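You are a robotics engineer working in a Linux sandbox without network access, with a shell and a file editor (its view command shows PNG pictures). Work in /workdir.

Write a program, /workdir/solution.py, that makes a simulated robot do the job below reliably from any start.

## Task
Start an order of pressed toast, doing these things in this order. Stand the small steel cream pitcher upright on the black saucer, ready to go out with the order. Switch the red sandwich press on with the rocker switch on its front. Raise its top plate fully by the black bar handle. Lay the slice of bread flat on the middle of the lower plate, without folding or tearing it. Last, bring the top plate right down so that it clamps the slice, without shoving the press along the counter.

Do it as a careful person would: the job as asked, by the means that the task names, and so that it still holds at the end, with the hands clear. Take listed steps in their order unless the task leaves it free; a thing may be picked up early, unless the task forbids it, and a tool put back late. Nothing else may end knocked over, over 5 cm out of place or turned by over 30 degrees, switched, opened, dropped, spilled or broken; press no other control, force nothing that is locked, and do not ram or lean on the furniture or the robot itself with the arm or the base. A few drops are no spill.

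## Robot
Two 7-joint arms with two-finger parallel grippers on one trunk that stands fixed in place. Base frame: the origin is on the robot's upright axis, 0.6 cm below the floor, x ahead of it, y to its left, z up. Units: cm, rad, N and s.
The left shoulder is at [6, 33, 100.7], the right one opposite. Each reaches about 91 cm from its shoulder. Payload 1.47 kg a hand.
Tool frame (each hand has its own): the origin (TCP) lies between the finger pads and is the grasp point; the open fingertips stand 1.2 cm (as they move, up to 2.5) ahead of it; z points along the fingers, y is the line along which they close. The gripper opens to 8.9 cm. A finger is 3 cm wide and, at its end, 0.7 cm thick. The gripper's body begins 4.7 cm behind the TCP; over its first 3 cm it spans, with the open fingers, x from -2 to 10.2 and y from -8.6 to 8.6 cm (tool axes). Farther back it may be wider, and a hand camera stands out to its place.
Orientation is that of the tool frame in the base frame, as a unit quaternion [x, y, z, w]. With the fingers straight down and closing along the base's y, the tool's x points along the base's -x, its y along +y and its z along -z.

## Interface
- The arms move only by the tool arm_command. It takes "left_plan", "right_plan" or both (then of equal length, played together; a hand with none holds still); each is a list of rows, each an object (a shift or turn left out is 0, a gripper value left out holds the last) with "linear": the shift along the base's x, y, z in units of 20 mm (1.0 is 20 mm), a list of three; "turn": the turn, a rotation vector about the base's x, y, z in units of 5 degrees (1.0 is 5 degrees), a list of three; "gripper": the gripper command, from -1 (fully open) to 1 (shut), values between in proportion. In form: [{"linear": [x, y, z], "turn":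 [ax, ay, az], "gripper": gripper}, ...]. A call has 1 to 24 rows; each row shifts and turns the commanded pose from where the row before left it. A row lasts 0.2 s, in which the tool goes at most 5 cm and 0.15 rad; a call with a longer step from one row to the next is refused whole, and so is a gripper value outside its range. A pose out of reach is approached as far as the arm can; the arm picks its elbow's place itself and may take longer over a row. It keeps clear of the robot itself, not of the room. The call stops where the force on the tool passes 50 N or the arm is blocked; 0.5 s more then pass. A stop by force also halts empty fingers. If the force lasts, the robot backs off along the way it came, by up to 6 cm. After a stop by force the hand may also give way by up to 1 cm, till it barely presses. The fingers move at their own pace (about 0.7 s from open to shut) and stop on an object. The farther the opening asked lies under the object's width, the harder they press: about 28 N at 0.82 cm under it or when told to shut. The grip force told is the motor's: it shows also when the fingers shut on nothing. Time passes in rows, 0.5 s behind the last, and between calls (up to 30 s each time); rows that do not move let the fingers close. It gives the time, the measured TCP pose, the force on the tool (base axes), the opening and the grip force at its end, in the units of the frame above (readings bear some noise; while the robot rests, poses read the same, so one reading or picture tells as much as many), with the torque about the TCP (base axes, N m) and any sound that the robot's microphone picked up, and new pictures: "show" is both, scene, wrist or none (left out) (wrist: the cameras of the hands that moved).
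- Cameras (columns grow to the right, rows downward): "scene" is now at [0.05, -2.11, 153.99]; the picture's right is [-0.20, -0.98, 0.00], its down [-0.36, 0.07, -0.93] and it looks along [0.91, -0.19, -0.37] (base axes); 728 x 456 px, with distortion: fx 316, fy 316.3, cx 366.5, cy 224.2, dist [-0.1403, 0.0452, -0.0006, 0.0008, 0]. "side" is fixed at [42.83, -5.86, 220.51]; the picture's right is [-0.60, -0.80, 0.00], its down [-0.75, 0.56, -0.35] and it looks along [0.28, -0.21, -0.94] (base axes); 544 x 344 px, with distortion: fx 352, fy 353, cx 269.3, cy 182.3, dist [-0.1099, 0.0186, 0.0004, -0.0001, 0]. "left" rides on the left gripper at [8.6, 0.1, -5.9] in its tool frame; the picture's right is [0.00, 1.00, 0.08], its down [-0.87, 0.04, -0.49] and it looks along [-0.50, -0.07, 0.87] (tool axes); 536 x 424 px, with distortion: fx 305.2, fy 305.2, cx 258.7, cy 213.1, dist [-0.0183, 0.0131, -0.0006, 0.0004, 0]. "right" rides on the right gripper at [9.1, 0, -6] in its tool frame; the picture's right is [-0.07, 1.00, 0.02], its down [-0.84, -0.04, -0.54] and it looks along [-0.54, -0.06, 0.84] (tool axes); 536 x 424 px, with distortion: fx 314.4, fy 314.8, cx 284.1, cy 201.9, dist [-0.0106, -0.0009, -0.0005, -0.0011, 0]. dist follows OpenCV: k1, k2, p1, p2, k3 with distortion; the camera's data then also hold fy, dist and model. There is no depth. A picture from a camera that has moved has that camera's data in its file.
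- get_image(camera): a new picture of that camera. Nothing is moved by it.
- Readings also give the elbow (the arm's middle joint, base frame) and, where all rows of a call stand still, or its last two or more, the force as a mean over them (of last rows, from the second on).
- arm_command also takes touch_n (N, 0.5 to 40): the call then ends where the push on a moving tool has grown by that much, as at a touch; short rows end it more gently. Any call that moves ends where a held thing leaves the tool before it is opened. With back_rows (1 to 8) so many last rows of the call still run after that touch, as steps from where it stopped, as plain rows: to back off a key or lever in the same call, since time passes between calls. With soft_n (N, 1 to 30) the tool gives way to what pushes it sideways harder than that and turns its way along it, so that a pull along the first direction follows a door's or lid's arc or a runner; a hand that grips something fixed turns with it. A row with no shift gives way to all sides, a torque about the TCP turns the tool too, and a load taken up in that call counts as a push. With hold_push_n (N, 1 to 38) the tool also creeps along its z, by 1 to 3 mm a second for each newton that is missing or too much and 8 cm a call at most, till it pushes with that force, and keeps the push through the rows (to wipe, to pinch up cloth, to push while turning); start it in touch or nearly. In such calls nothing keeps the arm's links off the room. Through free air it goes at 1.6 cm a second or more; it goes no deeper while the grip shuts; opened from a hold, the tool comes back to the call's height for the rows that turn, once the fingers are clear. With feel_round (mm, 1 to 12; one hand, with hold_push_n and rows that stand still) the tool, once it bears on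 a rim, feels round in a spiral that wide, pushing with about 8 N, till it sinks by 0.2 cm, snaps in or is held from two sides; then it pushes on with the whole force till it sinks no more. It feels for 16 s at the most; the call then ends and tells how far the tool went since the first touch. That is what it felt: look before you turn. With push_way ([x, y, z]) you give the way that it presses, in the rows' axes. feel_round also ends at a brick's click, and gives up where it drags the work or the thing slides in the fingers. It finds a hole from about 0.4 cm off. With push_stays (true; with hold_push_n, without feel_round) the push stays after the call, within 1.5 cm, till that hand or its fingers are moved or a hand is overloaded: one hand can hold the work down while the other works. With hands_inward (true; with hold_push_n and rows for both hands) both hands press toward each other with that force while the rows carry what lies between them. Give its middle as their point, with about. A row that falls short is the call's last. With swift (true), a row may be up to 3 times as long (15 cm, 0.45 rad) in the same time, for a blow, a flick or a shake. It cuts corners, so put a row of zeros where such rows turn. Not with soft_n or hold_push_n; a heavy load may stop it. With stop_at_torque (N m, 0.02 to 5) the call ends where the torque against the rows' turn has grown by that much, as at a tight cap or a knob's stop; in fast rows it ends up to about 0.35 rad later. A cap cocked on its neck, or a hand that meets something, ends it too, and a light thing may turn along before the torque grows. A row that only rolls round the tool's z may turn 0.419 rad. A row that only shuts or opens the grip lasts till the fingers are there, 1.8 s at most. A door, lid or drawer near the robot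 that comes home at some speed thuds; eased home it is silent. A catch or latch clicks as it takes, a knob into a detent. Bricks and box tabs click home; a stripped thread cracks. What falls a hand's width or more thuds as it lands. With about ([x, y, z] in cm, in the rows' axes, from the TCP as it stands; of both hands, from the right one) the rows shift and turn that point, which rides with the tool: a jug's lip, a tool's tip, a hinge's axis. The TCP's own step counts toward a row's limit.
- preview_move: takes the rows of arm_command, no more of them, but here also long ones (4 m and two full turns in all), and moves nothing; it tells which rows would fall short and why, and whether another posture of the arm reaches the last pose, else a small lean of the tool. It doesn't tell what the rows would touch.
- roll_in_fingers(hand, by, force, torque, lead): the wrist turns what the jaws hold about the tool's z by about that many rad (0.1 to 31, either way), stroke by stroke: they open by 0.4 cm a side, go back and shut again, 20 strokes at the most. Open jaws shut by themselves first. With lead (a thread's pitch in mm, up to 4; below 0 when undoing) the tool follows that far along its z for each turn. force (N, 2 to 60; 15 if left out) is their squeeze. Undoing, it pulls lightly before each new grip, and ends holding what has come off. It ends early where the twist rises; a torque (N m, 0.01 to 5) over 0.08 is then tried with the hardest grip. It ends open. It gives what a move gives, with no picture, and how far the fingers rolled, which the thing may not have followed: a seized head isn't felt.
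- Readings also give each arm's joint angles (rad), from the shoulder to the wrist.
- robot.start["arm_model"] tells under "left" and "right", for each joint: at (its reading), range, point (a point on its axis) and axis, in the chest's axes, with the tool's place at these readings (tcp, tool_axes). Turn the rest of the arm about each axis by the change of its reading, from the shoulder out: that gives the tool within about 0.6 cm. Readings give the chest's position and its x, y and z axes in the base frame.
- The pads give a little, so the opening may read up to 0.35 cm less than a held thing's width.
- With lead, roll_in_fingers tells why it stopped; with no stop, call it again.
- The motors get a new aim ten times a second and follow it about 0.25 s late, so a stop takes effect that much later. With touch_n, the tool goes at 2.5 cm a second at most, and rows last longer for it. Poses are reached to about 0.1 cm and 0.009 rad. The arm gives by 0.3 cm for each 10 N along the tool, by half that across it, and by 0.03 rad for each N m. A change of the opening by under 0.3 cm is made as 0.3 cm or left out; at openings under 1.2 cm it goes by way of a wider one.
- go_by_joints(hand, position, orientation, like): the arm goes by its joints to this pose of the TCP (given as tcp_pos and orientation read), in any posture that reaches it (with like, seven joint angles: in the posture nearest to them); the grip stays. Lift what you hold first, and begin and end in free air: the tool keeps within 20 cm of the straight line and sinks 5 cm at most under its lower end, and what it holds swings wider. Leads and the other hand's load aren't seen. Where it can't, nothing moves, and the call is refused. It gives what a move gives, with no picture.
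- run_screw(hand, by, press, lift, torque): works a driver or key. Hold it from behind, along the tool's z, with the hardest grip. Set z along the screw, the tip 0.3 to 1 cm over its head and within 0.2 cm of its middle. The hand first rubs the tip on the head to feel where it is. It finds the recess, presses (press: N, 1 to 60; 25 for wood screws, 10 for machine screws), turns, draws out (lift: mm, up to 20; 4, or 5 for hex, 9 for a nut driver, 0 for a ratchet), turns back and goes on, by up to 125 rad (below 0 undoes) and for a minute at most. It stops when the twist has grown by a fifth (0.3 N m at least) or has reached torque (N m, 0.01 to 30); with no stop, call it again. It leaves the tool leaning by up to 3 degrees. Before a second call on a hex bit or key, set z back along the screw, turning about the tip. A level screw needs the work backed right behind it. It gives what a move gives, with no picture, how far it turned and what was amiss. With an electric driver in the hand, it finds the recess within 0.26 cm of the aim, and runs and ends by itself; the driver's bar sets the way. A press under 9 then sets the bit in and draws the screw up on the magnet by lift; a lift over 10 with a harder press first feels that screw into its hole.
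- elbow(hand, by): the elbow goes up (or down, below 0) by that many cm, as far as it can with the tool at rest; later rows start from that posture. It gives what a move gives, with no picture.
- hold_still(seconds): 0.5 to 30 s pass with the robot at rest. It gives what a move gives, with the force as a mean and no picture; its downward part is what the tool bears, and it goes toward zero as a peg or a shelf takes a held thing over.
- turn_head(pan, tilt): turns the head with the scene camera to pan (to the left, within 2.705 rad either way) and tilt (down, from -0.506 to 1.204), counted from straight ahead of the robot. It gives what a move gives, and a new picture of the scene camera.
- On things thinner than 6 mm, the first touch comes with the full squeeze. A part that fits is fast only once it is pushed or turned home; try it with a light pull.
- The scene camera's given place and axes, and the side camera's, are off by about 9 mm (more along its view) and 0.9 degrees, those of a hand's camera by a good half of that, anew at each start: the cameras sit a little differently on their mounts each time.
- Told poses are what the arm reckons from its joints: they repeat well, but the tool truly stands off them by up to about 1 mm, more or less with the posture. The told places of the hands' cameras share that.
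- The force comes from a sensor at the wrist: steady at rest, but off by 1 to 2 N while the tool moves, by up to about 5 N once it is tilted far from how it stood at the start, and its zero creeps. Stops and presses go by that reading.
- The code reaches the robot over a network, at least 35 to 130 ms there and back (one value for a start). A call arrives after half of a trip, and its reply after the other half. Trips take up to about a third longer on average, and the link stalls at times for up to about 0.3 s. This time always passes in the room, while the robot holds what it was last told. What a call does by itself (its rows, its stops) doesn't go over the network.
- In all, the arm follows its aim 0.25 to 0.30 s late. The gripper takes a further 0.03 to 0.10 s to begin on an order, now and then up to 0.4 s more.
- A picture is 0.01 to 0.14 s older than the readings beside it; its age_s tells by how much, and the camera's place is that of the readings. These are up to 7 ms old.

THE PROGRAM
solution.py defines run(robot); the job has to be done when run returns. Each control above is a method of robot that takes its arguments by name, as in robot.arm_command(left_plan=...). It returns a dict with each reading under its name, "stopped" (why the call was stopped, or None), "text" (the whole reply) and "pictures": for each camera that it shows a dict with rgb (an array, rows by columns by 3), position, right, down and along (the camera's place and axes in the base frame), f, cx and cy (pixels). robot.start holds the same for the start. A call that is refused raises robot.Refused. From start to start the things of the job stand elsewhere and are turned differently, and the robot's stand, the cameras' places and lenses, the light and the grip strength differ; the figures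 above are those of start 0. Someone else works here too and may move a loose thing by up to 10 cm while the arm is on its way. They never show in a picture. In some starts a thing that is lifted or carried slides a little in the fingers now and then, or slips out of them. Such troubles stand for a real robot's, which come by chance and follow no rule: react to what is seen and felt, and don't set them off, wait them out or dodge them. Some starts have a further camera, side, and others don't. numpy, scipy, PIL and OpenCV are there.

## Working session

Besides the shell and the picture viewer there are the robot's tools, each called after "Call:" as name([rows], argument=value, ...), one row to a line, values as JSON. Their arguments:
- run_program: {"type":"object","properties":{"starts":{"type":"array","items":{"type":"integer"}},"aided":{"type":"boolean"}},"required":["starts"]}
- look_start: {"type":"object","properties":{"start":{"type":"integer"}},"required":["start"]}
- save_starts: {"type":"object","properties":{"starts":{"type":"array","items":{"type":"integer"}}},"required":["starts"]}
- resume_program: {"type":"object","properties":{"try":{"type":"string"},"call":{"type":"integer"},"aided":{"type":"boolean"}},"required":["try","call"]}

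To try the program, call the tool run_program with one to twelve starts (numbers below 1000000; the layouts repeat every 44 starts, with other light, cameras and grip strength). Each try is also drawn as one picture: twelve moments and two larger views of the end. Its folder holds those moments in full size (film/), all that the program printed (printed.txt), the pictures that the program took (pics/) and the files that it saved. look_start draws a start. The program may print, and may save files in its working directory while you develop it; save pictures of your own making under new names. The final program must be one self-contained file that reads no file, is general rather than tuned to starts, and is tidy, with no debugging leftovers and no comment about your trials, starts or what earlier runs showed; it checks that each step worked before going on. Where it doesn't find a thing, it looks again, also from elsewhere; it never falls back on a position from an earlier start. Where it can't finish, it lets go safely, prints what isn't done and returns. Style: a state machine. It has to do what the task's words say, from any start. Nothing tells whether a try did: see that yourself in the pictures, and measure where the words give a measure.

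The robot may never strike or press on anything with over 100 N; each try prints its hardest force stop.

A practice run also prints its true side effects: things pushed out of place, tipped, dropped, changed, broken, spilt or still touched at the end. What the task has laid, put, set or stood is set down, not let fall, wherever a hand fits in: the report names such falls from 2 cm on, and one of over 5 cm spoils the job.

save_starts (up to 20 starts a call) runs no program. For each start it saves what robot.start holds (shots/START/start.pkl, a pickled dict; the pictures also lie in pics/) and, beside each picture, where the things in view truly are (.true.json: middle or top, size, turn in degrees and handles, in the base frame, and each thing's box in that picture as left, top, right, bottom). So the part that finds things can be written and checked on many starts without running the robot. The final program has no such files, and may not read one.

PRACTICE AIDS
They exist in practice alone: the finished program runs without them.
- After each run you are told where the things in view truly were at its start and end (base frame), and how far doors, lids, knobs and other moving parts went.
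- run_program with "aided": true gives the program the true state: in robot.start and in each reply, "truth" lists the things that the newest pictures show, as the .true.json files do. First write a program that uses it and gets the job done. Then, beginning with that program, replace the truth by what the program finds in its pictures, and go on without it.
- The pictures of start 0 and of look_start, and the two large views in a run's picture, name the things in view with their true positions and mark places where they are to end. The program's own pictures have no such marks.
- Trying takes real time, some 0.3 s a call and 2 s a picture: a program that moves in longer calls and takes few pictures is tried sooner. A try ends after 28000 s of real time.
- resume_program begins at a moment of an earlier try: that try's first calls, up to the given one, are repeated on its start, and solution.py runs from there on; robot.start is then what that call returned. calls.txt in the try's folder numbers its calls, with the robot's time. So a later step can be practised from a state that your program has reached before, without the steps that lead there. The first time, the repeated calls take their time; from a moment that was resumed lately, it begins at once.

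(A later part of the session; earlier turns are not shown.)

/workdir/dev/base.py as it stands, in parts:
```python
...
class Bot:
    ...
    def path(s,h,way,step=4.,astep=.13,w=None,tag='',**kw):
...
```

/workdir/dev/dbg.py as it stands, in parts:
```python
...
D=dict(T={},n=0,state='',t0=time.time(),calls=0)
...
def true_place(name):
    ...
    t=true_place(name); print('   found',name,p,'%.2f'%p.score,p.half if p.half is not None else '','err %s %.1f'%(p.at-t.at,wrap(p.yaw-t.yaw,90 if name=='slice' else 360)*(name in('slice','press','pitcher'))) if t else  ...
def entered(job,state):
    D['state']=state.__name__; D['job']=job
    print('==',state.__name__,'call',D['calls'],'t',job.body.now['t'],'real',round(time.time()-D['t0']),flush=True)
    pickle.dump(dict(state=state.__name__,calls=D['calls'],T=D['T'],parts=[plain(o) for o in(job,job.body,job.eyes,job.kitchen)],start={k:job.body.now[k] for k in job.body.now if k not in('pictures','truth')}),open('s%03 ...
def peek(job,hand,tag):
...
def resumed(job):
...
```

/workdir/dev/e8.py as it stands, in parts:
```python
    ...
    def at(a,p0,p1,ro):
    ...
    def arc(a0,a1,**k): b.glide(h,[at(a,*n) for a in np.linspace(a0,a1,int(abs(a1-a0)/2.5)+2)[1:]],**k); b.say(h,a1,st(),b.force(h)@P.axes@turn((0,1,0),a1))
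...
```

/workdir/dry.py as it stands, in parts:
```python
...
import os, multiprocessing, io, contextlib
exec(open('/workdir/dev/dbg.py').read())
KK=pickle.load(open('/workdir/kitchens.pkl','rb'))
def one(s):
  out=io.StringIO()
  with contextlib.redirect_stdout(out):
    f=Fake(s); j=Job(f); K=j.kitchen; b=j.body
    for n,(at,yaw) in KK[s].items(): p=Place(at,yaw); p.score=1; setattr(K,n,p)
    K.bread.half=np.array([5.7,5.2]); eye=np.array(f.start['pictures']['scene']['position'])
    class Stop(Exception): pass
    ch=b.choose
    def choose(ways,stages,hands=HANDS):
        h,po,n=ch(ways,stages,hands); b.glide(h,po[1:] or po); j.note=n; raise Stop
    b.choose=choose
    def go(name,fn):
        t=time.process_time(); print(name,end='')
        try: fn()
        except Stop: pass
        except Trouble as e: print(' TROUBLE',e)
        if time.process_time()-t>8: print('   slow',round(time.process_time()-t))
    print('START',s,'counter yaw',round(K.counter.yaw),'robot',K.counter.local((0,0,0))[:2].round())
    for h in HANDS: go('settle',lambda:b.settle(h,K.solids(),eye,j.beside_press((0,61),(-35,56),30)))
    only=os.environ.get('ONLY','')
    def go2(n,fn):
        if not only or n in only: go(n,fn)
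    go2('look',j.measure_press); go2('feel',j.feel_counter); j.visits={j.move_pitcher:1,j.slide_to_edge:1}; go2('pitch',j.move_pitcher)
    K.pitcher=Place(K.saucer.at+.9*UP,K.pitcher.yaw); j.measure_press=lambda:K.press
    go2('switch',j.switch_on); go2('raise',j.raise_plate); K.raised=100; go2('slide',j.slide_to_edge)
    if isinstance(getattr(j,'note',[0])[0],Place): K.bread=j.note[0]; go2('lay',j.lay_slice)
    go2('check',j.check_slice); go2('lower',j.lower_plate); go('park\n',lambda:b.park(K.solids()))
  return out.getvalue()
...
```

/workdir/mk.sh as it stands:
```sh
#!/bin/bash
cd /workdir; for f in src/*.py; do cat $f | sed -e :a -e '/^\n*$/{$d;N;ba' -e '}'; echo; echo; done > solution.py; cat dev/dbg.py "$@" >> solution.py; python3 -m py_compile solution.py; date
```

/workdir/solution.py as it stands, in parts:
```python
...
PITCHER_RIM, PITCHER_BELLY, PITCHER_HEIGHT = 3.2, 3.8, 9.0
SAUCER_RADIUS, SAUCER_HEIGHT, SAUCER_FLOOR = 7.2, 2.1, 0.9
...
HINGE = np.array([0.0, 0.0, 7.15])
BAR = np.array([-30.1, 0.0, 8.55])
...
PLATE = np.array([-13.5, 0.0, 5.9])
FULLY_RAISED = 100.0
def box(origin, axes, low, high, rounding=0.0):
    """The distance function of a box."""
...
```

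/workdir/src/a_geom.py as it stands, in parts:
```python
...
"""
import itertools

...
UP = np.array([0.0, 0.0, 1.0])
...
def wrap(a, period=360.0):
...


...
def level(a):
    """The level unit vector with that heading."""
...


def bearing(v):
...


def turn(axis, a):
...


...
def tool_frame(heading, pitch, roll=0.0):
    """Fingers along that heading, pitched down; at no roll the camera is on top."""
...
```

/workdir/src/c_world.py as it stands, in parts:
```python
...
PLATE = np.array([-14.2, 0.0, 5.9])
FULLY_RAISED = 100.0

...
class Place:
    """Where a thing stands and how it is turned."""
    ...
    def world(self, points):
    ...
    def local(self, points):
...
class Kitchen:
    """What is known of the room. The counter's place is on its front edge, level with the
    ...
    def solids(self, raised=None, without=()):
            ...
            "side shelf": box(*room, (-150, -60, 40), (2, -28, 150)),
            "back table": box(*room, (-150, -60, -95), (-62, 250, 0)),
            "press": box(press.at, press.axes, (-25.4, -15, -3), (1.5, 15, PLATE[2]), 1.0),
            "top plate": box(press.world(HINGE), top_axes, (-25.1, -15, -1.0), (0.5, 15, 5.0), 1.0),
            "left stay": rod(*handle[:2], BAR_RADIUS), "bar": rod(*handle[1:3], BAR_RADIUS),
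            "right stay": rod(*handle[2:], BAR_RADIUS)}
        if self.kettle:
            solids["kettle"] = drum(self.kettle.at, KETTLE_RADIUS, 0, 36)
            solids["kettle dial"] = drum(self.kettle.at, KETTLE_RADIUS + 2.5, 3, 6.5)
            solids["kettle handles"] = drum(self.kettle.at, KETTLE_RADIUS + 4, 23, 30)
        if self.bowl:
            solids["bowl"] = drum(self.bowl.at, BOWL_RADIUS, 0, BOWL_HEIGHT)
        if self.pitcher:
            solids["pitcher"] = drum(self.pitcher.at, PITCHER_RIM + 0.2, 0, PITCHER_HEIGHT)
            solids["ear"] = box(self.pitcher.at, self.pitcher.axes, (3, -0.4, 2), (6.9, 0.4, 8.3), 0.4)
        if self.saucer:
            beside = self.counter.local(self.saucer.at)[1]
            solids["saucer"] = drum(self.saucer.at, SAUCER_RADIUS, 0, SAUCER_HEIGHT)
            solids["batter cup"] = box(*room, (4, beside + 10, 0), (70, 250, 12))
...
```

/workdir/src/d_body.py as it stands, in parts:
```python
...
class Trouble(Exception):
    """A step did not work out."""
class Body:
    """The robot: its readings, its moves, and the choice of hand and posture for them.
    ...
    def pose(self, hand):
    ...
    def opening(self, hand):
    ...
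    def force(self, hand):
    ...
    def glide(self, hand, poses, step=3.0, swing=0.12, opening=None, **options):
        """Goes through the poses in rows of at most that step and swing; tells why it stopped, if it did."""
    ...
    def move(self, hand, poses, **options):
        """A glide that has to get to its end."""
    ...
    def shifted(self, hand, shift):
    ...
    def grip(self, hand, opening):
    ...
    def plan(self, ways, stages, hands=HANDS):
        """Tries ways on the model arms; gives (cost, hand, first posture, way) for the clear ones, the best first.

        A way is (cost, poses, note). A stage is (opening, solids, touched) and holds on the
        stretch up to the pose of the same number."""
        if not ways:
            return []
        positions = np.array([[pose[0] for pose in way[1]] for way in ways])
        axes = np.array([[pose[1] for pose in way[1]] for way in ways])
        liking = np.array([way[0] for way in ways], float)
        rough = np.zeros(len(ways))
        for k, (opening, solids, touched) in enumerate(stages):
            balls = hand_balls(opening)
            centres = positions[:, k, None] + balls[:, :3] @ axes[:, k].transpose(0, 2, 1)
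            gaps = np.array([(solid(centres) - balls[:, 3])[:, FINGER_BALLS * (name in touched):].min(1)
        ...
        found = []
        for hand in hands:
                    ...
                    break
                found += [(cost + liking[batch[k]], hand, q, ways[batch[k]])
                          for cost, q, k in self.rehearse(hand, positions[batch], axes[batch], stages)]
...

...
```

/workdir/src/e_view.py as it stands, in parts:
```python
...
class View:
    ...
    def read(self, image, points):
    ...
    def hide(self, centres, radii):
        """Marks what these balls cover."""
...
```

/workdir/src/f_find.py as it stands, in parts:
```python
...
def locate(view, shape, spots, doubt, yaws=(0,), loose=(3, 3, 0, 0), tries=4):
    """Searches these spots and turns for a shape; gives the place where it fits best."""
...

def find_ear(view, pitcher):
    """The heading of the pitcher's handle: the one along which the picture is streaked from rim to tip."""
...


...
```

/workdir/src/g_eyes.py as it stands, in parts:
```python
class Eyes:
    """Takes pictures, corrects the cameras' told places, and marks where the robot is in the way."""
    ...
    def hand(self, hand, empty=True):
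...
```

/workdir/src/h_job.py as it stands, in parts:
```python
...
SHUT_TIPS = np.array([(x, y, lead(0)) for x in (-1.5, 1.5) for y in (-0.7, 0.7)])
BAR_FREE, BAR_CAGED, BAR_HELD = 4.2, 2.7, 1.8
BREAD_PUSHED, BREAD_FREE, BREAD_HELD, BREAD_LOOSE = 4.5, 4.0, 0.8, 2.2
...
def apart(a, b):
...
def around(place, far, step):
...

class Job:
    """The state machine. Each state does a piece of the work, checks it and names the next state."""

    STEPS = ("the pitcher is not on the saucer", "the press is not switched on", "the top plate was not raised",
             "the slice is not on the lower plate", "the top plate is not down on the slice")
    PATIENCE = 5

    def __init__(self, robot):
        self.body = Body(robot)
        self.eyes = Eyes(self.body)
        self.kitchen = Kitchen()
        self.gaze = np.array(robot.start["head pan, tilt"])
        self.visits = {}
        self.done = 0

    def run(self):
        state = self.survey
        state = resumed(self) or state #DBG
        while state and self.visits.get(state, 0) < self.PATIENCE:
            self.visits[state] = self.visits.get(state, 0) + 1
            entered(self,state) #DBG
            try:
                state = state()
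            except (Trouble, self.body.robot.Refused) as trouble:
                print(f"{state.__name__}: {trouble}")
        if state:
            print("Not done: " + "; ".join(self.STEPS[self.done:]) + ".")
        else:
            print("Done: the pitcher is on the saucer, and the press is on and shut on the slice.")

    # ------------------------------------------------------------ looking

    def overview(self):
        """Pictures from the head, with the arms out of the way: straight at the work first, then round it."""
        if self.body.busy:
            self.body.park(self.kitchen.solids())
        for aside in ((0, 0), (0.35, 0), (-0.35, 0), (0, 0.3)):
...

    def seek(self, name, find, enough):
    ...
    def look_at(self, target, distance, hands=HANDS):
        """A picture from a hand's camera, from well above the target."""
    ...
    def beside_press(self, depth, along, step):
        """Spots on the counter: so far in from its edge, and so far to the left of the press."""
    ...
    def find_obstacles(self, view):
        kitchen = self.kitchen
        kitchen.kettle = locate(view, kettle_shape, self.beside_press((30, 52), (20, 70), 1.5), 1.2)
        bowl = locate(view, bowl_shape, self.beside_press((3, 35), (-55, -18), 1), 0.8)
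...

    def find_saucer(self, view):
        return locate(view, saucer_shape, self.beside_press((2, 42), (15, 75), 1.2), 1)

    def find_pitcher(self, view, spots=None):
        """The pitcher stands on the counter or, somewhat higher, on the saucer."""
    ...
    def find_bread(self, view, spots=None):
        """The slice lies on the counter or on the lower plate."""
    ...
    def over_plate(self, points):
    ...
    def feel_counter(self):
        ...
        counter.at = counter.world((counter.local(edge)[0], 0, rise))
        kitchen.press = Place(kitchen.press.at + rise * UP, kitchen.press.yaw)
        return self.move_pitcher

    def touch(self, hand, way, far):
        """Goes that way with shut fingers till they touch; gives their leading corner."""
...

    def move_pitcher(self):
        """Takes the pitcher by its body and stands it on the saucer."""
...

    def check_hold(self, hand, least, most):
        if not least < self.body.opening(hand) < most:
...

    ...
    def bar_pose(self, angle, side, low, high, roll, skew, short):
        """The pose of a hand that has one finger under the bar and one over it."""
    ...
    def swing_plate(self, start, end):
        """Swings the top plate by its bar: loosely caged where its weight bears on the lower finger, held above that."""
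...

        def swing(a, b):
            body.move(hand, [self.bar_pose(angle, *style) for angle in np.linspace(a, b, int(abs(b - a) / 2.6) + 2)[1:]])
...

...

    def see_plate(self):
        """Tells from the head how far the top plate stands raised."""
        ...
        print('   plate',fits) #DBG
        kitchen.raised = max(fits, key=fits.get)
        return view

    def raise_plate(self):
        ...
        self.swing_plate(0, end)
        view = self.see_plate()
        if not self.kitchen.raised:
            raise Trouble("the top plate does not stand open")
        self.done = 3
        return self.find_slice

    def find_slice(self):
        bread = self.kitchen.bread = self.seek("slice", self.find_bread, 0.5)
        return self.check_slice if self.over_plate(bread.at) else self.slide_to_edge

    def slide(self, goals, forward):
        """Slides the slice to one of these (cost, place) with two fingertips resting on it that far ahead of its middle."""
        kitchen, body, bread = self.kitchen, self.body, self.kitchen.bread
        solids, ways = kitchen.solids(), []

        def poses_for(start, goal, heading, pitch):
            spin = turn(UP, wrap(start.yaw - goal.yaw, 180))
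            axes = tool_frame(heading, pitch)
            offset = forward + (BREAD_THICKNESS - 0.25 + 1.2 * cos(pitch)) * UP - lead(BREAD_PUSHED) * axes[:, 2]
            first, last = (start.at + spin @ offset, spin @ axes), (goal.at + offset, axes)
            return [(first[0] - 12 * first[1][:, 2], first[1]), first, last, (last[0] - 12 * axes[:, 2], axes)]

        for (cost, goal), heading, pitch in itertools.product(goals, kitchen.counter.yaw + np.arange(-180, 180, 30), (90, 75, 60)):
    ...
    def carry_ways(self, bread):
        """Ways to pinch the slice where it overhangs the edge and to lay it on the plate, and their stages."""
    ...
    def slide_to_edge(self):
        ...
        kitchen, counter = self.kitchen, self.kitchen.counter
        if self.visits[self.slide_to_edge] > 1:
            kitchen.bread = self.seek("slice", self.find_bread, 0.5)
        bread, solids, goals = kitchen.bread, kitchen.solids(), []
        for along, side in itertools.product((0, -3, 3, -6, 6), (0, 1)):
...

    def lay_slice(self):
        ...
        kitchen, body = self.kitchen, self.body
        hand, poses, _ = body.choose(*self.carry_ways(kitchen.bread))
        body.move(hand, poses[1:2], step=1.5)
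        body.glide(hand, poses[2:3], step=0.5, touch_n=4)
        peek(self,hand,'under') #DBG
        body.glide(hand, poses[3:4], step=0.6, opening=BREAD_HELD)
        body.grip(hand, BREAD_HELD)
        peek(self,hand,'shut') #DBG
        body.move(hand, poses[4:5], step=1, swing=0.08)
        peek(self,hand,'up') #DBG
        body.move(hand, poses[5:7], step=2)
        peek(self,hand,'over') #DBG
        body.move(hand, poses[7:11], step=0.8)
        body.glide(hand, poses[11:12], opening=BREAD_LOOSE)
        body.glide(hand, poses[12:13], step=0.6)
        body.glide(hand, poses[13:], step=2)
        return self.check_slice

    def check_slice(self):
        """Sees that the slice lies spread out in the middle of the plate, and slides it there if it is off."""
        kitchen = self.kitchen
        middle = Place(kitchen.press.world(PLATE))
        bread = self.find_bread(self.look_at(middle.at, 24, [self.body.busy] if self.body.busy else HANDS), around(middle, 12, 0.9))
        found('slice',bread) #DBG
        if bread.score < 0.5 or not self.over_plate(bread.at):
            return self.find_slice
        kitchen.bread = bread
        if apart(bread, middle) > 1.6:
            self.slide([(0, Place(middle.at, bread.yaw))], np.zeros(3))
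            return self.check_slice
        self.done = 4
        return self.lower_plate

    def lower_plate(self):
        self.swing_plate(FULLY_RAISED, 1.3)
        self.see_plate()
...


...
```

View /workdir/pics/m.png

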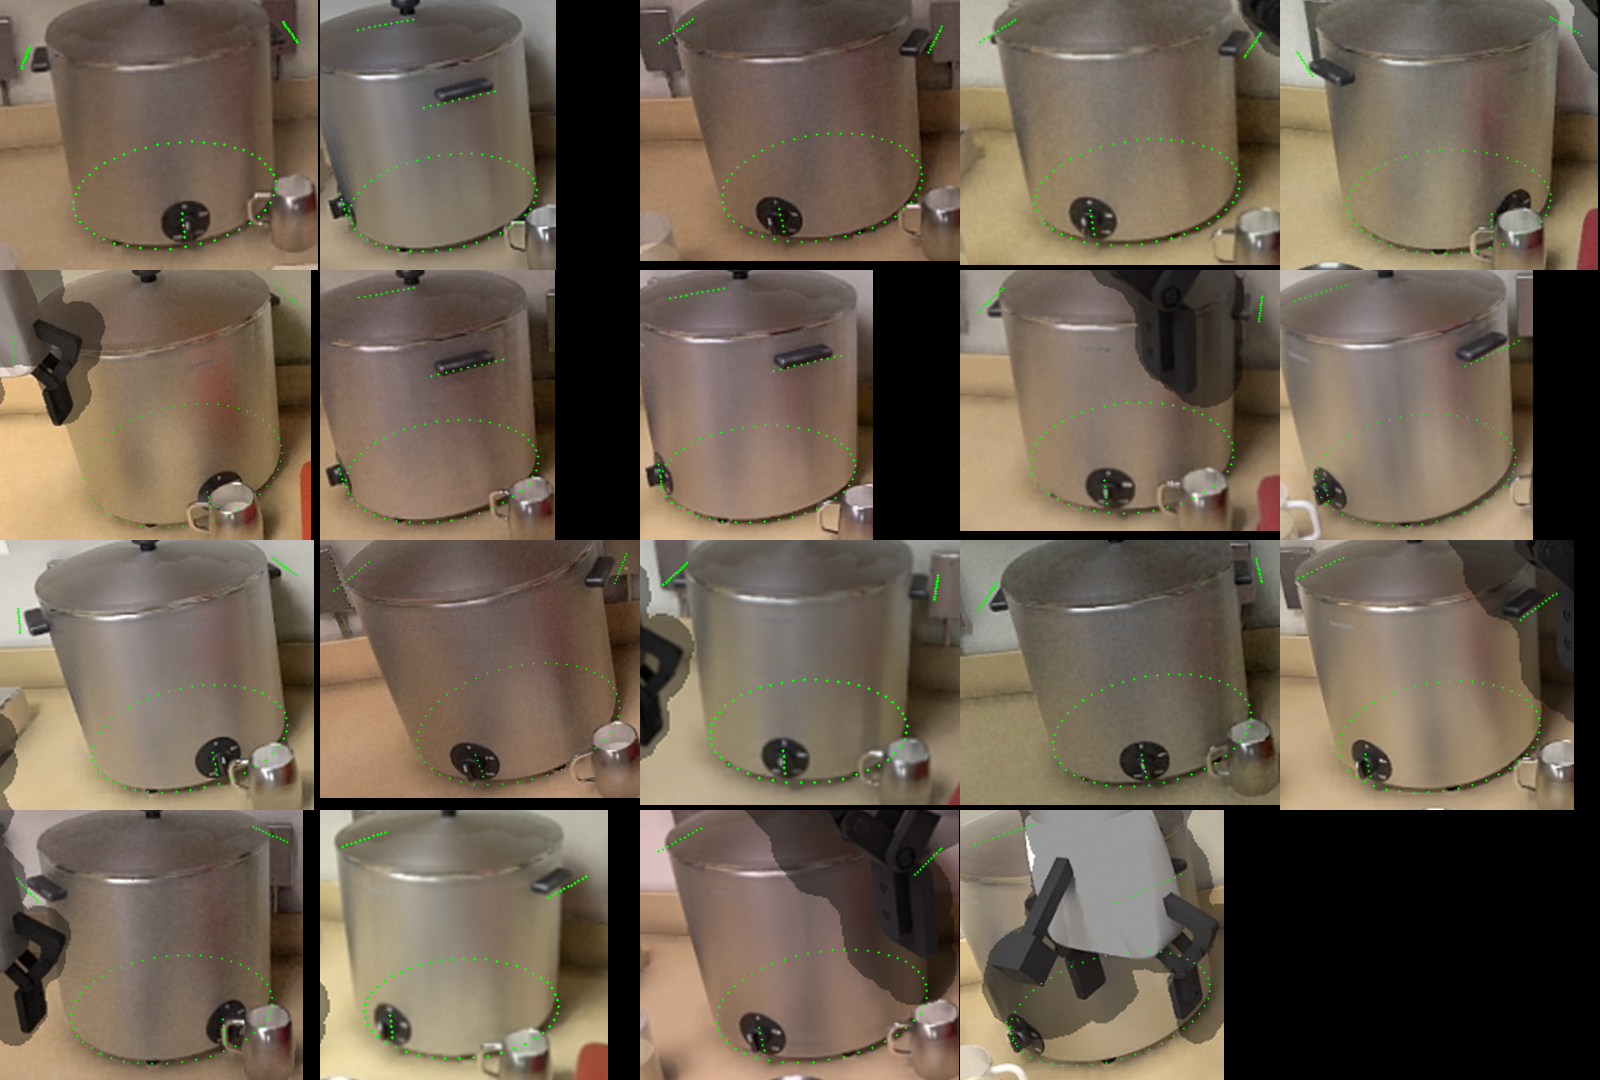

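```bash
cd /workdir && export OMP_NUM_THREADS=1 OPENBLAS_NUM_THREADS=1 && cat > ed.py <<'E'
def rep(f,a,b,n=1):
    f='/workdir/'+(f if '.' in f else __import__('glob').glob('/workdir/src/'+f+'_*')[0][9:]); s=open(f).read()
    assert s.count(a)>=1 and (n==0 or s.count(a)==n),(f,s.count(a),a[:60]); open(f,'w').write(s.replace(a,b))
def cut(f,a,z,b):
    """replace from a up to (not including) z"""
    f='/workdir/'+(f if '.' in f else __import__('glob').glob('/workdir/src/'+f+'_*')[0][9:]); s=open(f).read()
    assert s.count(a)==1,(f,s.count(a),a); i=s.index(a); j=s.index(z,i+len(a)) if z else len(s); open(f,'w').write(s[:i]+b+s[j:])
E
python3 - <<'E'
from ed import *
cut('c','            solids["kettle dial"]','        if self.bowl','''            solids["dial"] = box(self.kettle.at, self.kettle.axes, (0, -3, 3), (KETTLE_RADIUS + 2.5, 3, 6.5), 1.0)
            solids["handles"] = box(self.kettle.at, self.kettle.axes, (-6, -19.5, 25), (6, 19.5, 28.5), 1.0)
''')
rep('f','def find_ear(','''def find_kettle(view, spots):
    """The soup kettle, with x toward its black dial."""
    foot = locate(view, kettle_shape, spots, 1.2).at
    headings = bearing(view.at - foot) + np.arange(-80, 81, 2)
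    shade = view.read(view.dark, foot + (KETTLE_RADIUS + 0.3) * level(headings)[:, None] + np.arange(3, 7, 0.5)[:, None] * UP)
    return Place(foot, headings[ndimage.uniform_filter1d(np.nan_to_num(shade - np.nanmedian(shade)).mean(1), 7).argmax()])


def find_ear(''')
rep('h','locate(view, kettle_shape, self.beside_press((30, 52), (20, 70), 1.5), 1.2)','find_kettle(view, self.beside_press((30, 52), (20, 70), 1.5))')
cut('h','class Job:','    # ------------------------------------------------------------ looking','''class Job:
    """The state machine. A check state looks at how a step stands, and names either the state that
    works at it or the next step's check. After the work, done or given up, the same check comes again."""

    STEPS = ("the pitcher is not on the saucer", "the press is not switched on", "the top plate was not raised",
             "the slice is not on the lower plate", "the top plate is not down on the slice")
    PATIENCE = 8

    def __init__(self, robot):
        self.body = Body(robot)
        self.eyes = Eyes(self.body)
        self.kitchen = Kitchen()
        self.gaze = np.array(robot.start["head pan, tilt"])
        self.visits = collections.Counter()
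        self.done = 0

    def run(self):
        state = check = self.survey
        state = check = resumed(self) or state #DBG
        while state and self.visits[state] < self.PATIENCE:
            self.visits[state] += 1
            entered(self,state) #DBG
            if state not in (self.move_pitcher, self.slide_to_edge, self.lay_slice, self.centre_slice):
                check = state
            try:
                state = state()
            except (Trouble, self.body.robot.Refused) as trouble:
                print(f"{state.__name__}: {trouble}")
                state = check
                if troubled(): return #DBG
        if state:
            print("Not done: " + "; ".join(self.STEPS[self.done:]) + ".")
        else:
            print("Done: the pitcher is on the saucer, and the press is on and shut on the slice.")

''')
rep('a','import itertools','import collections\nimport itertools')
rep('h','''        kitchen.press = Place(kitchen.press.at + rise * UP, kitchen.press.yaw)
        return self.move_pitcher''','''        kitchen.press = Place(kitchen.press.at + rise * UP, kitchen.press.yaw)
        return self.check_pitcher''')
rep('h','''    def find_saucer(self, view):
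        return locate(view, saucer_shape, self.beside_press((2, 42), (15, 75), 1.2), 1)''','''    def find_saucer(self, view, spots=None):
        spots = self.beside_press((2, 42), (15, 75), 1.2) if spots is None else spots
        spots[:, 2] = self.kitchen.height
        return locate(view, saucer_shape, spots, 0.8)''')
cut('h','    def move_pitcher(self):','    def check_hold','''    def check_pitcher(self):
        """Measures saucer and pitcher from above; the pitcher has to stand upright in the saucer's middle."""
        kitchen = self.kitchen
        if min(kitchen.saucer.score, kitchen.pitcher.score) < 0.35:
            kitchen.saucer = self.seek("saucer", self.find_saucer, 0.35)
            kitchen.pitcher = self.seek("pitcher", self.find_pitcher, 0.35)
        view = self.look_at((kitchen.saucer.at + kitchen.pitcher.at) / 2 + 5 * UP, 24 + apart(kitchen.saucer, kitchen.pitcher) / 3)
        kitchen.saucer = self.find_saucer(view, around(kitchen.saucer, 11, 0.8))
        kitchen.pitcher = self.find_pitcher(view, around(kitchen.pitcher, 11, 0.5))
        found('saucer',kitchen.saucer); found('pitcher',kitchen.pitcher) #DBG
        if min(kitchen.saucer.score, kitchen.pitcher.score) < 0.35:
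            raise Trouble("the hand's camera does not find both pitcher and saucer")
        if apart(kitchen.saucer, kitchen.pitcher) > 1.6:
            return self.move_pitcher
        self.done = 1
        return self.switch_on

    def pitcher_ways(self):
        """Ways to take the pitcher beside its ear, draw it out along the press and stand it on the saucer."""
        kitchen, pitcher, saucer, ways = self.kitchen, self.kitchen.pitcher, self.kitchen.saucer, []
        out = (kitchen.height + CARRIED - pitcher.at[2]) * UP - min(apart(pitcher, saucer) / 4, 6) * kitchen.press.axes[:, 0]
        for aside, pitch, height in itertools.product(range(-90, 91, 6), range(30, 91, 7), (6.6, 7.4, 8.2, 9.0)):
            axes = tool_frame(kitchen.counter.yaw + aside, pitch)
            start, end, back = pitcher.at + height * UP, saucer.at + (height + SAUCER_FLOOR) * UP, (10 - height) * UP - 5 * axes[:, 2]
            stops = (start + back, start, start + UP, start + out, saucer.at + (height + CARRIED) * UP, end, end + back)
            ear = abs(level(pitcher.yaw) @ axes[:, 1])
            ways.append((abs(pitch - 45) / 100 + 3 * ear ** 12 + (height - 6.6) / 2, [(stop, axes) for stop in stops], (aside, pitch, height)))
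        solids, others = kitchen.solids(), kitchen.solids(without=("pitcher", "ear"))
        return ways, ([(PITCHER_FREE, solids, ()), (PITCHER_FREE, solids, ("pitcher",))]
                      + [(2 * PITCHER_RIM, others, ())] * 4 + [(PITCHER_FREE, others, ())])

    def move_pitcher(self):
        """Carries the pitcher low over the counter, and sets it down by touch."""
        kitchen, body, pitcher, saucer = self.kitchen, self.body, self.kitchen.pitcher, self.kitchen.saucer
        hand, (above, at, raised, out, over, _, _), _ = body.choose(*self.pitcher_ways())
        seen = self.find_pitcher(self.eyes.hand(hand), around(pitcher, 3, 0.4))
        found('pitcher',seen) #DBG
        if seen.score < 0.3 or apart(seen, pitcher) > 0.9:
            raise Trouble("the pitcher is not where it was")
        if body.glide(hand, [at], step=0.5, touch_n=5):
            body.glide(hand, [above])
            raise Trouble("the fingers met something on the way to the pitcher")
        body.grip(hand, PITCHER_HELD)
        try:
            self.check_hold(hand, 5.8, 7.8)
            body.move(hand, [raised, out, over], step=1.2)
            self.check_hold(hand, 5.8, 7.8)
            view = self.eyes.hand(hand, empty=False)
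            view.hide(saucer.at + (CARRIED + np.array([2.5, 5, 7.5]))[:, None] * UP, [4.2] * 3)
            seen = self.find_saucer(view, around(saucer, 3, 0.6))
            found('saucer',seen) #DBG
            if seen.score < 0.15 or apart(seen, saucer) > 1.0:
                body.move(hand, [out, raised], step=1.2)
                raise Trouble("the saucer is not where it was")
        finally:
            if body.opening(hand) > 5.8:
                body.glide(hand, body.shifted(hand, -(CARRIED + 0.5) * UP), step=0.2, touch_n=3)
            pitcher.at = np.r_[body.pose(hand)[0][:2], kitchen.height + SAUCER_FLOOR]
            body.grip(hand, PITCHER_FREE)
            body.glide(hand, body.shifted(hand, above[0] - at[0]), step=1.2)
        return self.check_pitcher

''')
rep('h','BAR_FREE, BAR_CAGED','PITCHER_FREE, PITCHER_HELD, CARRIED = 8.5, 5.2, SAUCER_HEIGHT + 1.5\nBAR_FREE, BAR_CAGED')
rep('h','''        self.done = 3
        return self.find_slice

    def find_slice(self):
        bread = self.kitchen.bread = self.seek("slice", self.find_bread, 0.5)
        return self.check_slice if self.over_plate(bread.at) else self.slide_to_edge
''','''        self.done = 3
        return self.check_slice

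    def check_slice(self):
        """Measures the slice from above; it has to lie spread out in the middle of the lower plate."""
        kitchen = self.kitchen
        if kitchen.bread.score < 0.5:
            kitchen.bread = self.seek("slice", self.find_bread, 0.5)
        bread = kitchen.bread = self.find_bread(self.look_at(kitchen.bread.at, 26), around(kitchen.bread, 11, 0.9))
        found('slice',bread) #DBG
        if bread.score < 0.5:
            raise Trouble("the hand's camera does not find the slice")
        if not self.over_plate(bread.at):
            return self.slide_to_edge
        if apart(bread, Place(kitchen.press.world(PLATE))) > 1.6:
            return self.centre_slice
        self.done = 4
        return self.lower_plate
''')
rep('h','        view = self.see_plate()\n','        self.see_plate()\n')
rep('h','''        kitchen.raised = max(fits, key=fits.get)
        return view
''','''        kitchen.raised = max(fits, key=fits.get)
''')
rep('h','''        if self.visits[self.slide_to_edge] > 1:
            kitchen.bread = self.seek("slice", self.find_bread, 0.5)
''','')
cut('h','''        hand, poses, _ = body.choose(*self.carry_ways(kitchen.bread))''','    def lower_plate','''        hand, poses, _ = body.choose(*self.carry_ways(kitchen.bread))
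        seen = self.find_bread(self.eyes.hand(hand), around(kitchen.bread, 4, 0.8))
        found('slice',seen) #DBG
        if seen.score < 0.5 or apart(seen, kitchen.bread) > 1.5:
            raise Trouble("the slice is not where it was")
        try:
            body.move(hand, poses[1:2], step=1.5)
            body.glide(hand, poses[2:3], step=0.5, touch_n=4)
            peek(self,hand,'under') #DBG
            body.glide(hand, poses[3:4], step=0.6, opening=BREAD_HELD)
            body.grip(hand, BREAD_HELD)
            peek(self,hand,'shut') #DBG
            body.move(hand, poses[4:5], step=1, swing=0.08)
            peek(self,hand,'up') #DBG
            body.move(hand, poses[5:7], step=2)
            peek(self,hand,'over') #DBG
            kitchen.bread.at = kitchen.press.world(PLATE)
            body.move(hand, poses[7:11], step=0.8)
        finally:
            loosen, draw, lift = np.diff([pose[0] for pose in poses[10:]], axis=0)
            body.glide(hand, body.shifted(hand, loosen), opening=BREAD_LOOSE)
            body.glide(hand, body.shifted(hand, draw), step=0.6)
            body.glide(hand, body.shifted(hand, lift), step=2)
        return self.check_slice

    def centre_slice(self):
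        self.slide([(0, Place(self.kitchen.press.world(PLATE), self.kitchen.bread.yaw))], np.zeros(3))
        return self.check_slice

''')
cut('h','''        def swing(a, b):''','    def see_plate','''        def arc(to):
            bar = self.kitchen.press.local(body.aim[hand][0] + style[-1] * body.aim[hand][1][:, 2]) - HINGE
            now = bearing((-bar[0], bar[2])) - bearing((-BAR[0], (BAR - HINGE)[2]))
            print('   arc',round(now,1),body.force(hand)@self.kitchen.press.axes@turn((0,1,0),now),body.opening(hand)) #DBG
            return [self.bar_pose(angle, *style) for angle in np.linspace(now, to, int(abs(to - now) / 2.6) + 2)[1:]]

        try:
            body.move(hand, poses[1:2], step=0.5, touch_n=6)
            body.grip(hand, BAR_HELD)
            self.check_hold(hand, 1.95, 2.6)
            for a, b in ((start, 60), (60, end)):
                body.grip(hand, BAR_HELD if max(a, b) > 60 else BAR_CAGED)
                if body.glide(hand, arc(b)):
                    body.glide(hand, arc(RESTING))
                    raise Trouble("the top plate did not swing freely")
            arc(end) #DBG
        finally:
            body.grip(hand, BAR_FREE)
            body.glide(hand, body.shifted(hand, -7 * body.aim[hand][1][:, 2]), step=1.5)
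        self.kitchen.raised = FULLY_RAISED * (end > start)

''')
rep('h','self.swing_plate(FULLY_RAISED, 1.3)','self.swing_plate(FULLY_RAISED, RESTING)')
rep('c','FULLY_RAISED = 100.0','FULLY_RAISED, RESTING = 100.0, 1.3')
rep('d','''                found += [(cost + liking[batch[k]], hand''','''                found += [(cost + liking[batch[k]] + 0.5 * (self.busy not in (hand, None)), hand''')
rep('dev/dbg.py','def entered(','''_found=found
def found(name,p):
    _found(name,p); t=true_place(name)
    if FIX and t and name in('pitcher','saucer') and D['state'] in('check_pitcher','move_pitcher') and (apart(t,p)>.9 or p.score<.36 or name=='pitcher' and abs(wrap(p.yaw-t.yaw))>15): p.__init__(t.at,t.yaw); p.score=.9; print('   FIXED')
FIX=os.path.exists('/workdir/FIX')
def troubled(): D['tr']=D.get('tr',0)+1; return D['tr']>=4
def entered(''')
rep('dry.py',"j.visits={j.move_pitcher:1,j.slide_to_edge:1};","go2('pitch',j.check_pitcher);")
rep('dry.py',"go2('check',j.check_slice)","K.bread=Place(K.press.world(PLATE)); K.bread.score=1; go2('check',j.check_slice)")
E
ONLY=pitch python3 dry.py | grep -E "START|^pitch|Err" | cut -c1-45 | paste - - -
```

```text
START 0 counter yaw 3 robot [-56.  64.]	pitch right 0.16 (0, 70) [ 0.51  0.04  0.05  	pitch right 3.29 (42, 51, 9.0) [-0.25  0.69  
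START 2 counter yaw -5 robot [-50.  36.]	pitch left 0.12 (0, 70) [ 0.08 -0.37  0.16  2	pitch left 2.12 (-54, 51, 7.4) [-0.26  0.74  
START 3 counter yaw 2 robot [-46.  40.]	pitch left 0.12 (0, 70) [-0.22 -0.52  0.56  2	pitch left 2.54 (-66, 65, 6.6) [-0.07  0.76  
START 4 counter yaw -39 robot [-55.  38.]	pitch right 0.17 (0, 70) [ 0.22 -0.15  0.23  	pitch right 1.86 (90, 86, 7.4) [-0.21  0.5  -
START 5 counter yaw -38 robot [-50.  40.]	pitch right 0.15 (0, 70) [-1.22 -0.63  1.3   	pitch right 3.08 (90, 65, 9.0) [-1.06  0.44  
START 6 counter yaw 4 robot [-31.  25.]	pitch left 0.21 (0, 70) [ 0.01 -1.08  0.25  2	pitch left 4.31 (42, 44, 9.0) [ 0.42  0.05  0
START 7 counter yaw -5 robot [-45.  20.]	pitch left 0.12 (0, 70) [ 0.16 -0.59  0.01  2	pitch left 2.53 (54, 58, 9.0) [ 0.87  0.78 -0
START 8 counter yaw -43 robot [-55.  33.]	pitch right 0.15 (0, 70) [-1.29 -0.61  1.3   	pitch right 2.02 (90, 79, 8.2) [-0.84  0.56  
START 9 counter yaw -44 robot [-46.  31.]	pitch right 0.15 (0, 70) [-0.56 -0.54  0.78  	pitch right 3.03 (90, 65, 9.0) [-1.25  0.04  
START 10 counter yaw 4 robot [-45.  38.]	pitch left 0.13 (0, 70) [-0.21 -0.54  0.55  2	pitch left 4.55 (-54, 72, 8.2) [ 0.3   0.83  
START 11 counter yaw -3 robot [-41.  34.]	pitch left 0.12 (0, 70) [ 0.21 -0.61  0.03  2	pitch left 1.97 (66, 58, 7.4) [ 0.9   0.82 -0
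START 12 counter yaw 7 robot [-40.  48.]	pitch left 0.15 (0, 70) [-0.06 -0.81  0.48  2	pitch left 2.42 (90, 86, 6.6) [ 0.47  0.72 -0
START 13 counter yaw -2 robot [-51.  26.]	pitch left 0.12 (0, 70) [ 0.05 -0.36  0.15  2	pitch left 3.71 (36, 51, 9.0) [ 0.8   0.86 -0
START 14 counter yaw 4 robot [-46.  39.]	pitch left 0.12 (0, 70) [-0.18 -0.6   0.51  2	pitch left 3.51 (-24, 44, 9.0) [ 0.39  0.29 -
START 15 counter yaw -42 robot [-48.  39.]	pitch right 0.15 (0, 70) [-0.64 -0.66  0.72  	pitch right 1.99 (90, 79, 8.2) [-1.21  0.25  
START 16 counter yaw 6 robot [-51.  35.]	pitch left 0.13 (0, 70) [-0.37 -0.4   0.56  2	pitch left 7.76 (-36, 30, 9.0) [-0.62  0.5   
START 17 counter yaw -7 robot [-47.  18.]	pitch left 0.13 (0, 70) [ 0.19 -0.52 -0.16  2	pitch left 2.44 (-48, 51, 7.4) [-0.73  0.48  
START 18 counter yaw -48 robot [-52.  33.]	pitch right 0.17 (0, 70) [-0.75 -0.46  0.85  	pitch right 2.38 (-78, 86, 9.0) [-0.31  0.4  
START 19 counter yaw 41 robot [-48.  65.]	pitch left 0.17 (0, 70) [-0.44 -0.86  0.55  2	pitch left 1.92 (84, 86, 7.4) [ 0.42  0.65 -0
```

```bash
cd /workdir && touch FIX && ./mk.sh
```

```text
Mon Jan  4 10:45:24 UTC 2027
```

Call:
run_program(starts=[3,4], aided=true)

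```text
start 3: the program ran to its end; ended at 231 s after 114 calls; force stops 0; side effects: none; picture: runs/011_start3/film.png
truly, at the start (base frame, cm): cream pitcher middle [73.7, 6.5, 95.8], turned 91.0 degrees; saucer middle [57.2, 27.3, 92.4], turned 5.0 degrees; sandwich press plate middle [65.4, -20.5, 100.6], turned to -0.0 degrees (shut 0.0, open 100.0); slice of bread middle [57.6, 4.3, 92.0]; sugar pourer middle [33.2, -70.7, 142.2], turned -171.0 degrees; batter cup middle [61.9, 44.2, 96.8], turned -165.0 degrees; sugar pourer middle [42.1, -70.5, 142.2], turned -152.0 degrees; sugar pourer middle [24.7, -71.1, 142.2], turned 147.0 degrees; bowl middle [57.0, -53.5, 93.7], turned -154.0 degrees
truly, at the end (base frame, cm): cream pitcher middle [57.3, 28.8, 96.7], turned 89.0 degrees; saucer middle [57.2, 27.3, 92.4], turned 5.0 degrees; sandwich press plate middle [65.5, -20.5, 101.0], turned to 1.6 degrees (shut 0.0, open 100.0); slice of bread middle [64.9, -21.0, 97.8]; bran flakes box middle [90.0, 27.7, 156.1], turned -88.0 degrees; bran flakes box middle [89.7, 38.2, 156.1], turned -88.0 degrees; left tea wall cupboard door middle [23.3, -51.3, 191.8], turned to 9.5 degrees (shut 0.0, open 90.0); rice puffs box middle [90.4, 17.2, 156.1], turned -88.0 degrees; right spice wall cupboard door middle [58.5, -52.9, 191.8], turned to 0.0 degrees (shut 0.0, open 90.0)
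truly, parts that move: sandwich press plate turns from 0 (shut) to 100 (open) degrees: -0 at the start, -0 to 100 on the way, 1.6 at the end; sugar pourer lid turns from 0 (shut) to 100 (open) degrees: -0 at the start, -0 to -0 on the way, -0 at the end; sugar pourer lid turns from 0 (shut) to 100 (open) degrees: -0 at the start, -0 to -0 on the way, -0 at the end; sugar pourer lid turns from 0 (shut) to 100 (open) degrees: -0 at the start, -0 to -0 on the way, -0 at the end; left tea wall cupboard door turns from 0 (shut) to 90 (open) degrees: 9.5 at the start, 9.5 to 9.5 on the way, 9.5 at the end; right spice wall cupboard door turns from 0 (shut) to 90 (open) degrees: 0 at the start, 0 to 0 on the way, 0 at the end; oat ring knob turns from 0 (shut) to 300 (open) degrees: 0 at the start, 0 to 0 on the way, 0 at the end; sandwich press switch turns from -7 (shut) to 7 (open) degrees: -7 at the start, -7 to 7 on the way, 7 at the end
d: click
   pushed 8 [-2.15  0.82 -0.2 ] [ 0.09 -0.05 -0.01]
   lamp 201.04059 0.0
== raise_plate call 51 t 91.9 real 173
   posture off [ 0.01 -0.    0.02 -0.01  0.11 -0.   -0.1 ]
   chose right 2.95 (0, 20, 10, 90, 0, 0.5) [ 0.09 -0.84  0.12  2.89  2.26  0.22 -0.67]
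   arc -0.0 [ 0.25  0.13 -0.4 ] 2.74
   arc 60.0 [ 2.34 -0.57  0.26] 2.17
   arc 99.5 [-1.41 -0.35  1.14] 2.17
   plate {0.0: np.float64(0.35319641018320824), 100.0: np.float64(0.7536818091768936)}
== check_slice call 67 t 128.1 real 246
   chose left 0.16 (0, 70) [-0.33 -0.57  1.    2.34 -0.03  0.56  0.8 ]
   fingers left [-0.   -0.44  0.1 ] 0.87
   found slice <[57.75  4.34 91.13] 32.0> 1.00 [5.75 5.48] err [ 0.15  0.04 -0.25] 0.5
== slide_to_edge call 70 t 132.1 real 252
   chose left 2.53 (<[48.81  3.96 91.13] 2.4>, np.float64(2.438643707093574), 90) [ 0.48  0.45  0.01  1.16 -0.    1.53  1.05]
   fingers left [ 0.07 -0.46  0.07] 0.62
   found slice <[57.59  4.43 91.13] 31.0> 1.00 [5.8  5.44] err [-0.01  0.13 -0.25] -0.5
   slid [1.3 0.1 2. ]
   fingers left [ 0.12 -0.42  0.02] 0.57
   found slice <[48.97  3.97 91.13] 2.0> 0.96 [5.8  5.45] err [ 0.07  0.07 -0.15] -0.5
== lay_slice call 78 t 161.9 real 367
   posture off [ 0.07 -0.01 -0.06  0.   -0.01  0.01  0.  ]
   chose right 1.81 (0, 25, -90, 0) [ 1.49 -0.19 -0.41  2.33 -1.3   0.89  0.3 ]
   fingers right [-0.23  0.21  0.08] 0.57
   found slice <[49.06  3.89 91.13] 1.0> 0.91 [5.91 5.47] err [ 0.16 -0.01 -0.15] -1.5
    under w 4.22 g 0.1 F [ 0.3 -0.1 -0.1] (array([-0.1 ,  1.25,  4.06]), array([ 2.63, 42.13,  0.77]))
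    shut w 0.91 g 3.4 F [-6.9 -2.3 -0.4] (array([-0.03,  1.49,  4.64]), array([ 2.64, 42.23,  0.97]))
    up w 0.87 g 1.7 F [ 0.2 -0.2 -0.8] (array([-0.04, -0.85,  5.04]), array([ 4.13, 42.17,  8.27]))
    over w 0.87 g 1.7 F [ 0.   0.2 -0.6] (array([-0.09, -1.17,  4.94]), array([21.11, 17.62, 14.47]))
== check_slice call 96 t 195.9 real 615
   chose right 0.18 (0, 70) [-0.06 -0.45  0.31  2.36 -0.04  0.49  0.25]
   fingers right [-0.35  0.23  0.12] 0.89
   found slice <[ 65.02 -21.01  97.03] 18.0> 1.00 [5.74 5.54] err [ 0.12 -0.01 -0.15] -0.0
== lower_plate call 99 t 200.7 real 626
   chose right 2.71 (0, 20, 25, 90, 0, 0.5) [-0.2   0.39  0.56  1.22 -0.19  0.46  1.56]
   arc 100.0 [-0.13 -0.03  0.72] 2.17
   arc 60.0 [ 4.81 -1.58 -1.68] 2.81
   arc 1.3 [ 0.48 -0.16 -0.29] 2.74
   plate {0.0: np.float64(0.5012206251949576), 100.0: np.float64(0.0)}
Done: the pitcher is on the saucer, and the press is on and shut on the slice.

start 4: the program ran to its end; ended at 238 s after 115 calls; force stops 0; side effects: none; picture: runs/011_start4/film.png
truly, at the start (base frame, cm): cream pitcher middle [67.2, -42.7, 96.3], turned 65.0 degrees; saucer middle [67.8, -17.3, 92.8], turned 124.0 degrees; sandwich press switch middle [29.1, -60.3, 94.5], turned to -7.0 degrees (shut -7.0, open 7.0); sandwich press plate middle [44.3, -55.9, 101.1], turned to -0.0 degrees (shut 0.0, open 100.0); slice of bread middle [53.7, -33.5, 92.4]
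truly, at the end (base frame, cm): cream pitcher middle [68.7, -15.7, 97.2], turned 66.0 degrees; saucer middle [67.8, -17.3, 92.8], turned 124.0 degrees; sandwich press plate middle [44.5, -56.1, 101.5], turned to 1.7 degrees (shut 0.0, open 100.0); slice of bread middle [44.0, -55.4, 98.2]
truly, parts that move: sandwich press switch turns from -7 (shut) to 7 (open) degrees: -7 at the start, -7 to 7 on the way, 7 at the end; sandwich press plate turns from 0 (shut) to 100 (open) degrees: -0 at the start, -0 to 100 on the way, 1.7 at the end; soup drawer slides from 0 (shut) to 340 (open) mm: 51.5 at the start, 51.5 to 51.5 on the way, 51.5 at the end; soup kettle heat dial turns from 210 (shut) to 0 (open) degrees: 210 at the start, 210 to 210 on the way, 210 at the end; waffle drawer slides from 0 (shut) to 340 (open) mm: 59.1 at the start, 59.1 to 59.1 on the way, 59.1 at the end; oat ring knob turns from 0 (shut) to 300 (open) degrees: 0 at the start, 0 to 0 on the way, 0 at the end; corn flake knob turns from 0 (shut) to 300 (open) degrees: 0 at the start, 0 to 0 on the way, 0 at the end; cereal drawer slides from 0 (shut) to 340 (open) mm: 43.6 at the start, 43.6 to 43.6 on the way, 43.6 at the end
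-90, 20, 0.5) [-1.06 -0.32 -0.96  2.8  -2.17 -1.25 -0.83]
   arc -0.0 [2.86 0.33 0.5 ] 2.74
   arc 60.0 [ 3.34 -0.69  3.39] 2.15
   arc 99.5 [ 4.83 -3.29  3.87] 2.15
   posture off [-0.06  0.    0.05  0.01  0.05 -0.   -0.05]
   plate {0.0: np.float64(0.3418585723514528), 100.0: np.float64(0.7704113329341454)}
== check_slice call 66 t 134.9 real 249
   chose right 0.21 (0, 70) [-0.42 -0.8   0.74  2.52 -0.1   0.8   1.  ]
   fingers right [ 0.56  0.01 -0.37] 0.65
   found slice <[ 53.69 -33.53  91.64] -38.0> 1.00 [5.76 5.47] err [-0.01 -0.03 -0.14] 0.3
== slide_to_edge call 70 t 140.3 real 257
   posture off [-0.06  0.01  0.06 -0.01 -0.01  0.    0.01]
   chose right 1.77 (<[ 49.69 -30.32  91.64] -38.7>, np.float64(-38.7056282844467), 90) [-0.66  0.02  0.65  1.72 -0.02  1.4   0.65]
   fingers right [ 0.65 -0.   -0.44] 0.57
   found slice <[ 53.06 -33.09  91.64] -39.0> 0.98 [6.51 5.39] err [-0.64  0.41 -0.14] -0.7
   slid [ 1.2 -1.   2.3]
   fingers right [ 0.67 -0.   -0.48] 0.56
   found slice <[ 50.48 -30.83  91.64] 52.0> 0.99 [6.02 5.8 ] err [-0.02  0.07 -0.14] 0.3
== lay_slice call 77 t 161.4 real 331
   posture off [ 0.05 -0.01 -0.04  0.   -0.02  0.03  0.01]
   chose right 1.28 (0, 20, -90, 0) [ 1.   -0.57 -0.29  2.61 -1.21  1.26  0.37]
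   fingers right [ 0.77  0.03 -0.64] 0.51
   found slice <[ 50.29 -30.66  91.64] -41.0> 0.91 [6.02 5.11] err [-0.21  0.24 -0.14] -2.7
    under w 3.96 g 0.1 F [ 3.1 -1.   0.1] (array([-0.08,  1.17,  5.32]), array([ 3.56, 45.68,  0.76]))
    shut w 1.04 g 6.8 F [-3.4  4.  -1.4] (array([0.03, 1.51, 5.52]), array([ 3.42, 45.69,  0.76]))
    up w 0.85 g 1.8 F [ 1.4 -0.5 -0.2] (array([ 0.06, -1.02,  5.8 ]), array([ 4.35, 45.8 ,  8.26]))
    over w 0.81 g 2.4 F [ 1.6 -0.1 -0.4] (array([-0.02, -1.41,  5.68]), array([17.36, 23.17, 14.36]))
== check_slice call 95 t 192.4 real 554
   posture off [ 0.06 -0.03 -0.02 -0.01 -0.03  0.05  0.02]
   chose right 0.27 (0, 70) [ 0.59 -1.28 -0.45  2.6  -1.06  1.38  1.03]
   fingers right [ 0.56 -0.   -0.36] 0.68
   found slice <[ 44.14 -55.43  97.54] -25.0> 1.00 [5.76 5.53] err [ 0.14 -0.03 -0.04] 1.2
== lower_plate call 98 t 197.1 real 565
   chose right 3.35 (0, 20, 10, -90, 20, 0.5) [-0.45  0.14 -0.59  1.55 -1.62 -0.92  0.06]
   arc 100.0 [-1.33  0.07  3.49] 2.15
   arc 60.0 [5.08 0.02 1.2 ] 2.85
   arc 1.3 [2.61 0.78 0.86] 2.74
   plate {0.0: np.float64(0.5095436839068904), 100.0: np.float64(0.08410080901419552)}
Done: the pitcher is on the saucer, and the press is on and shut on the slice.
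```

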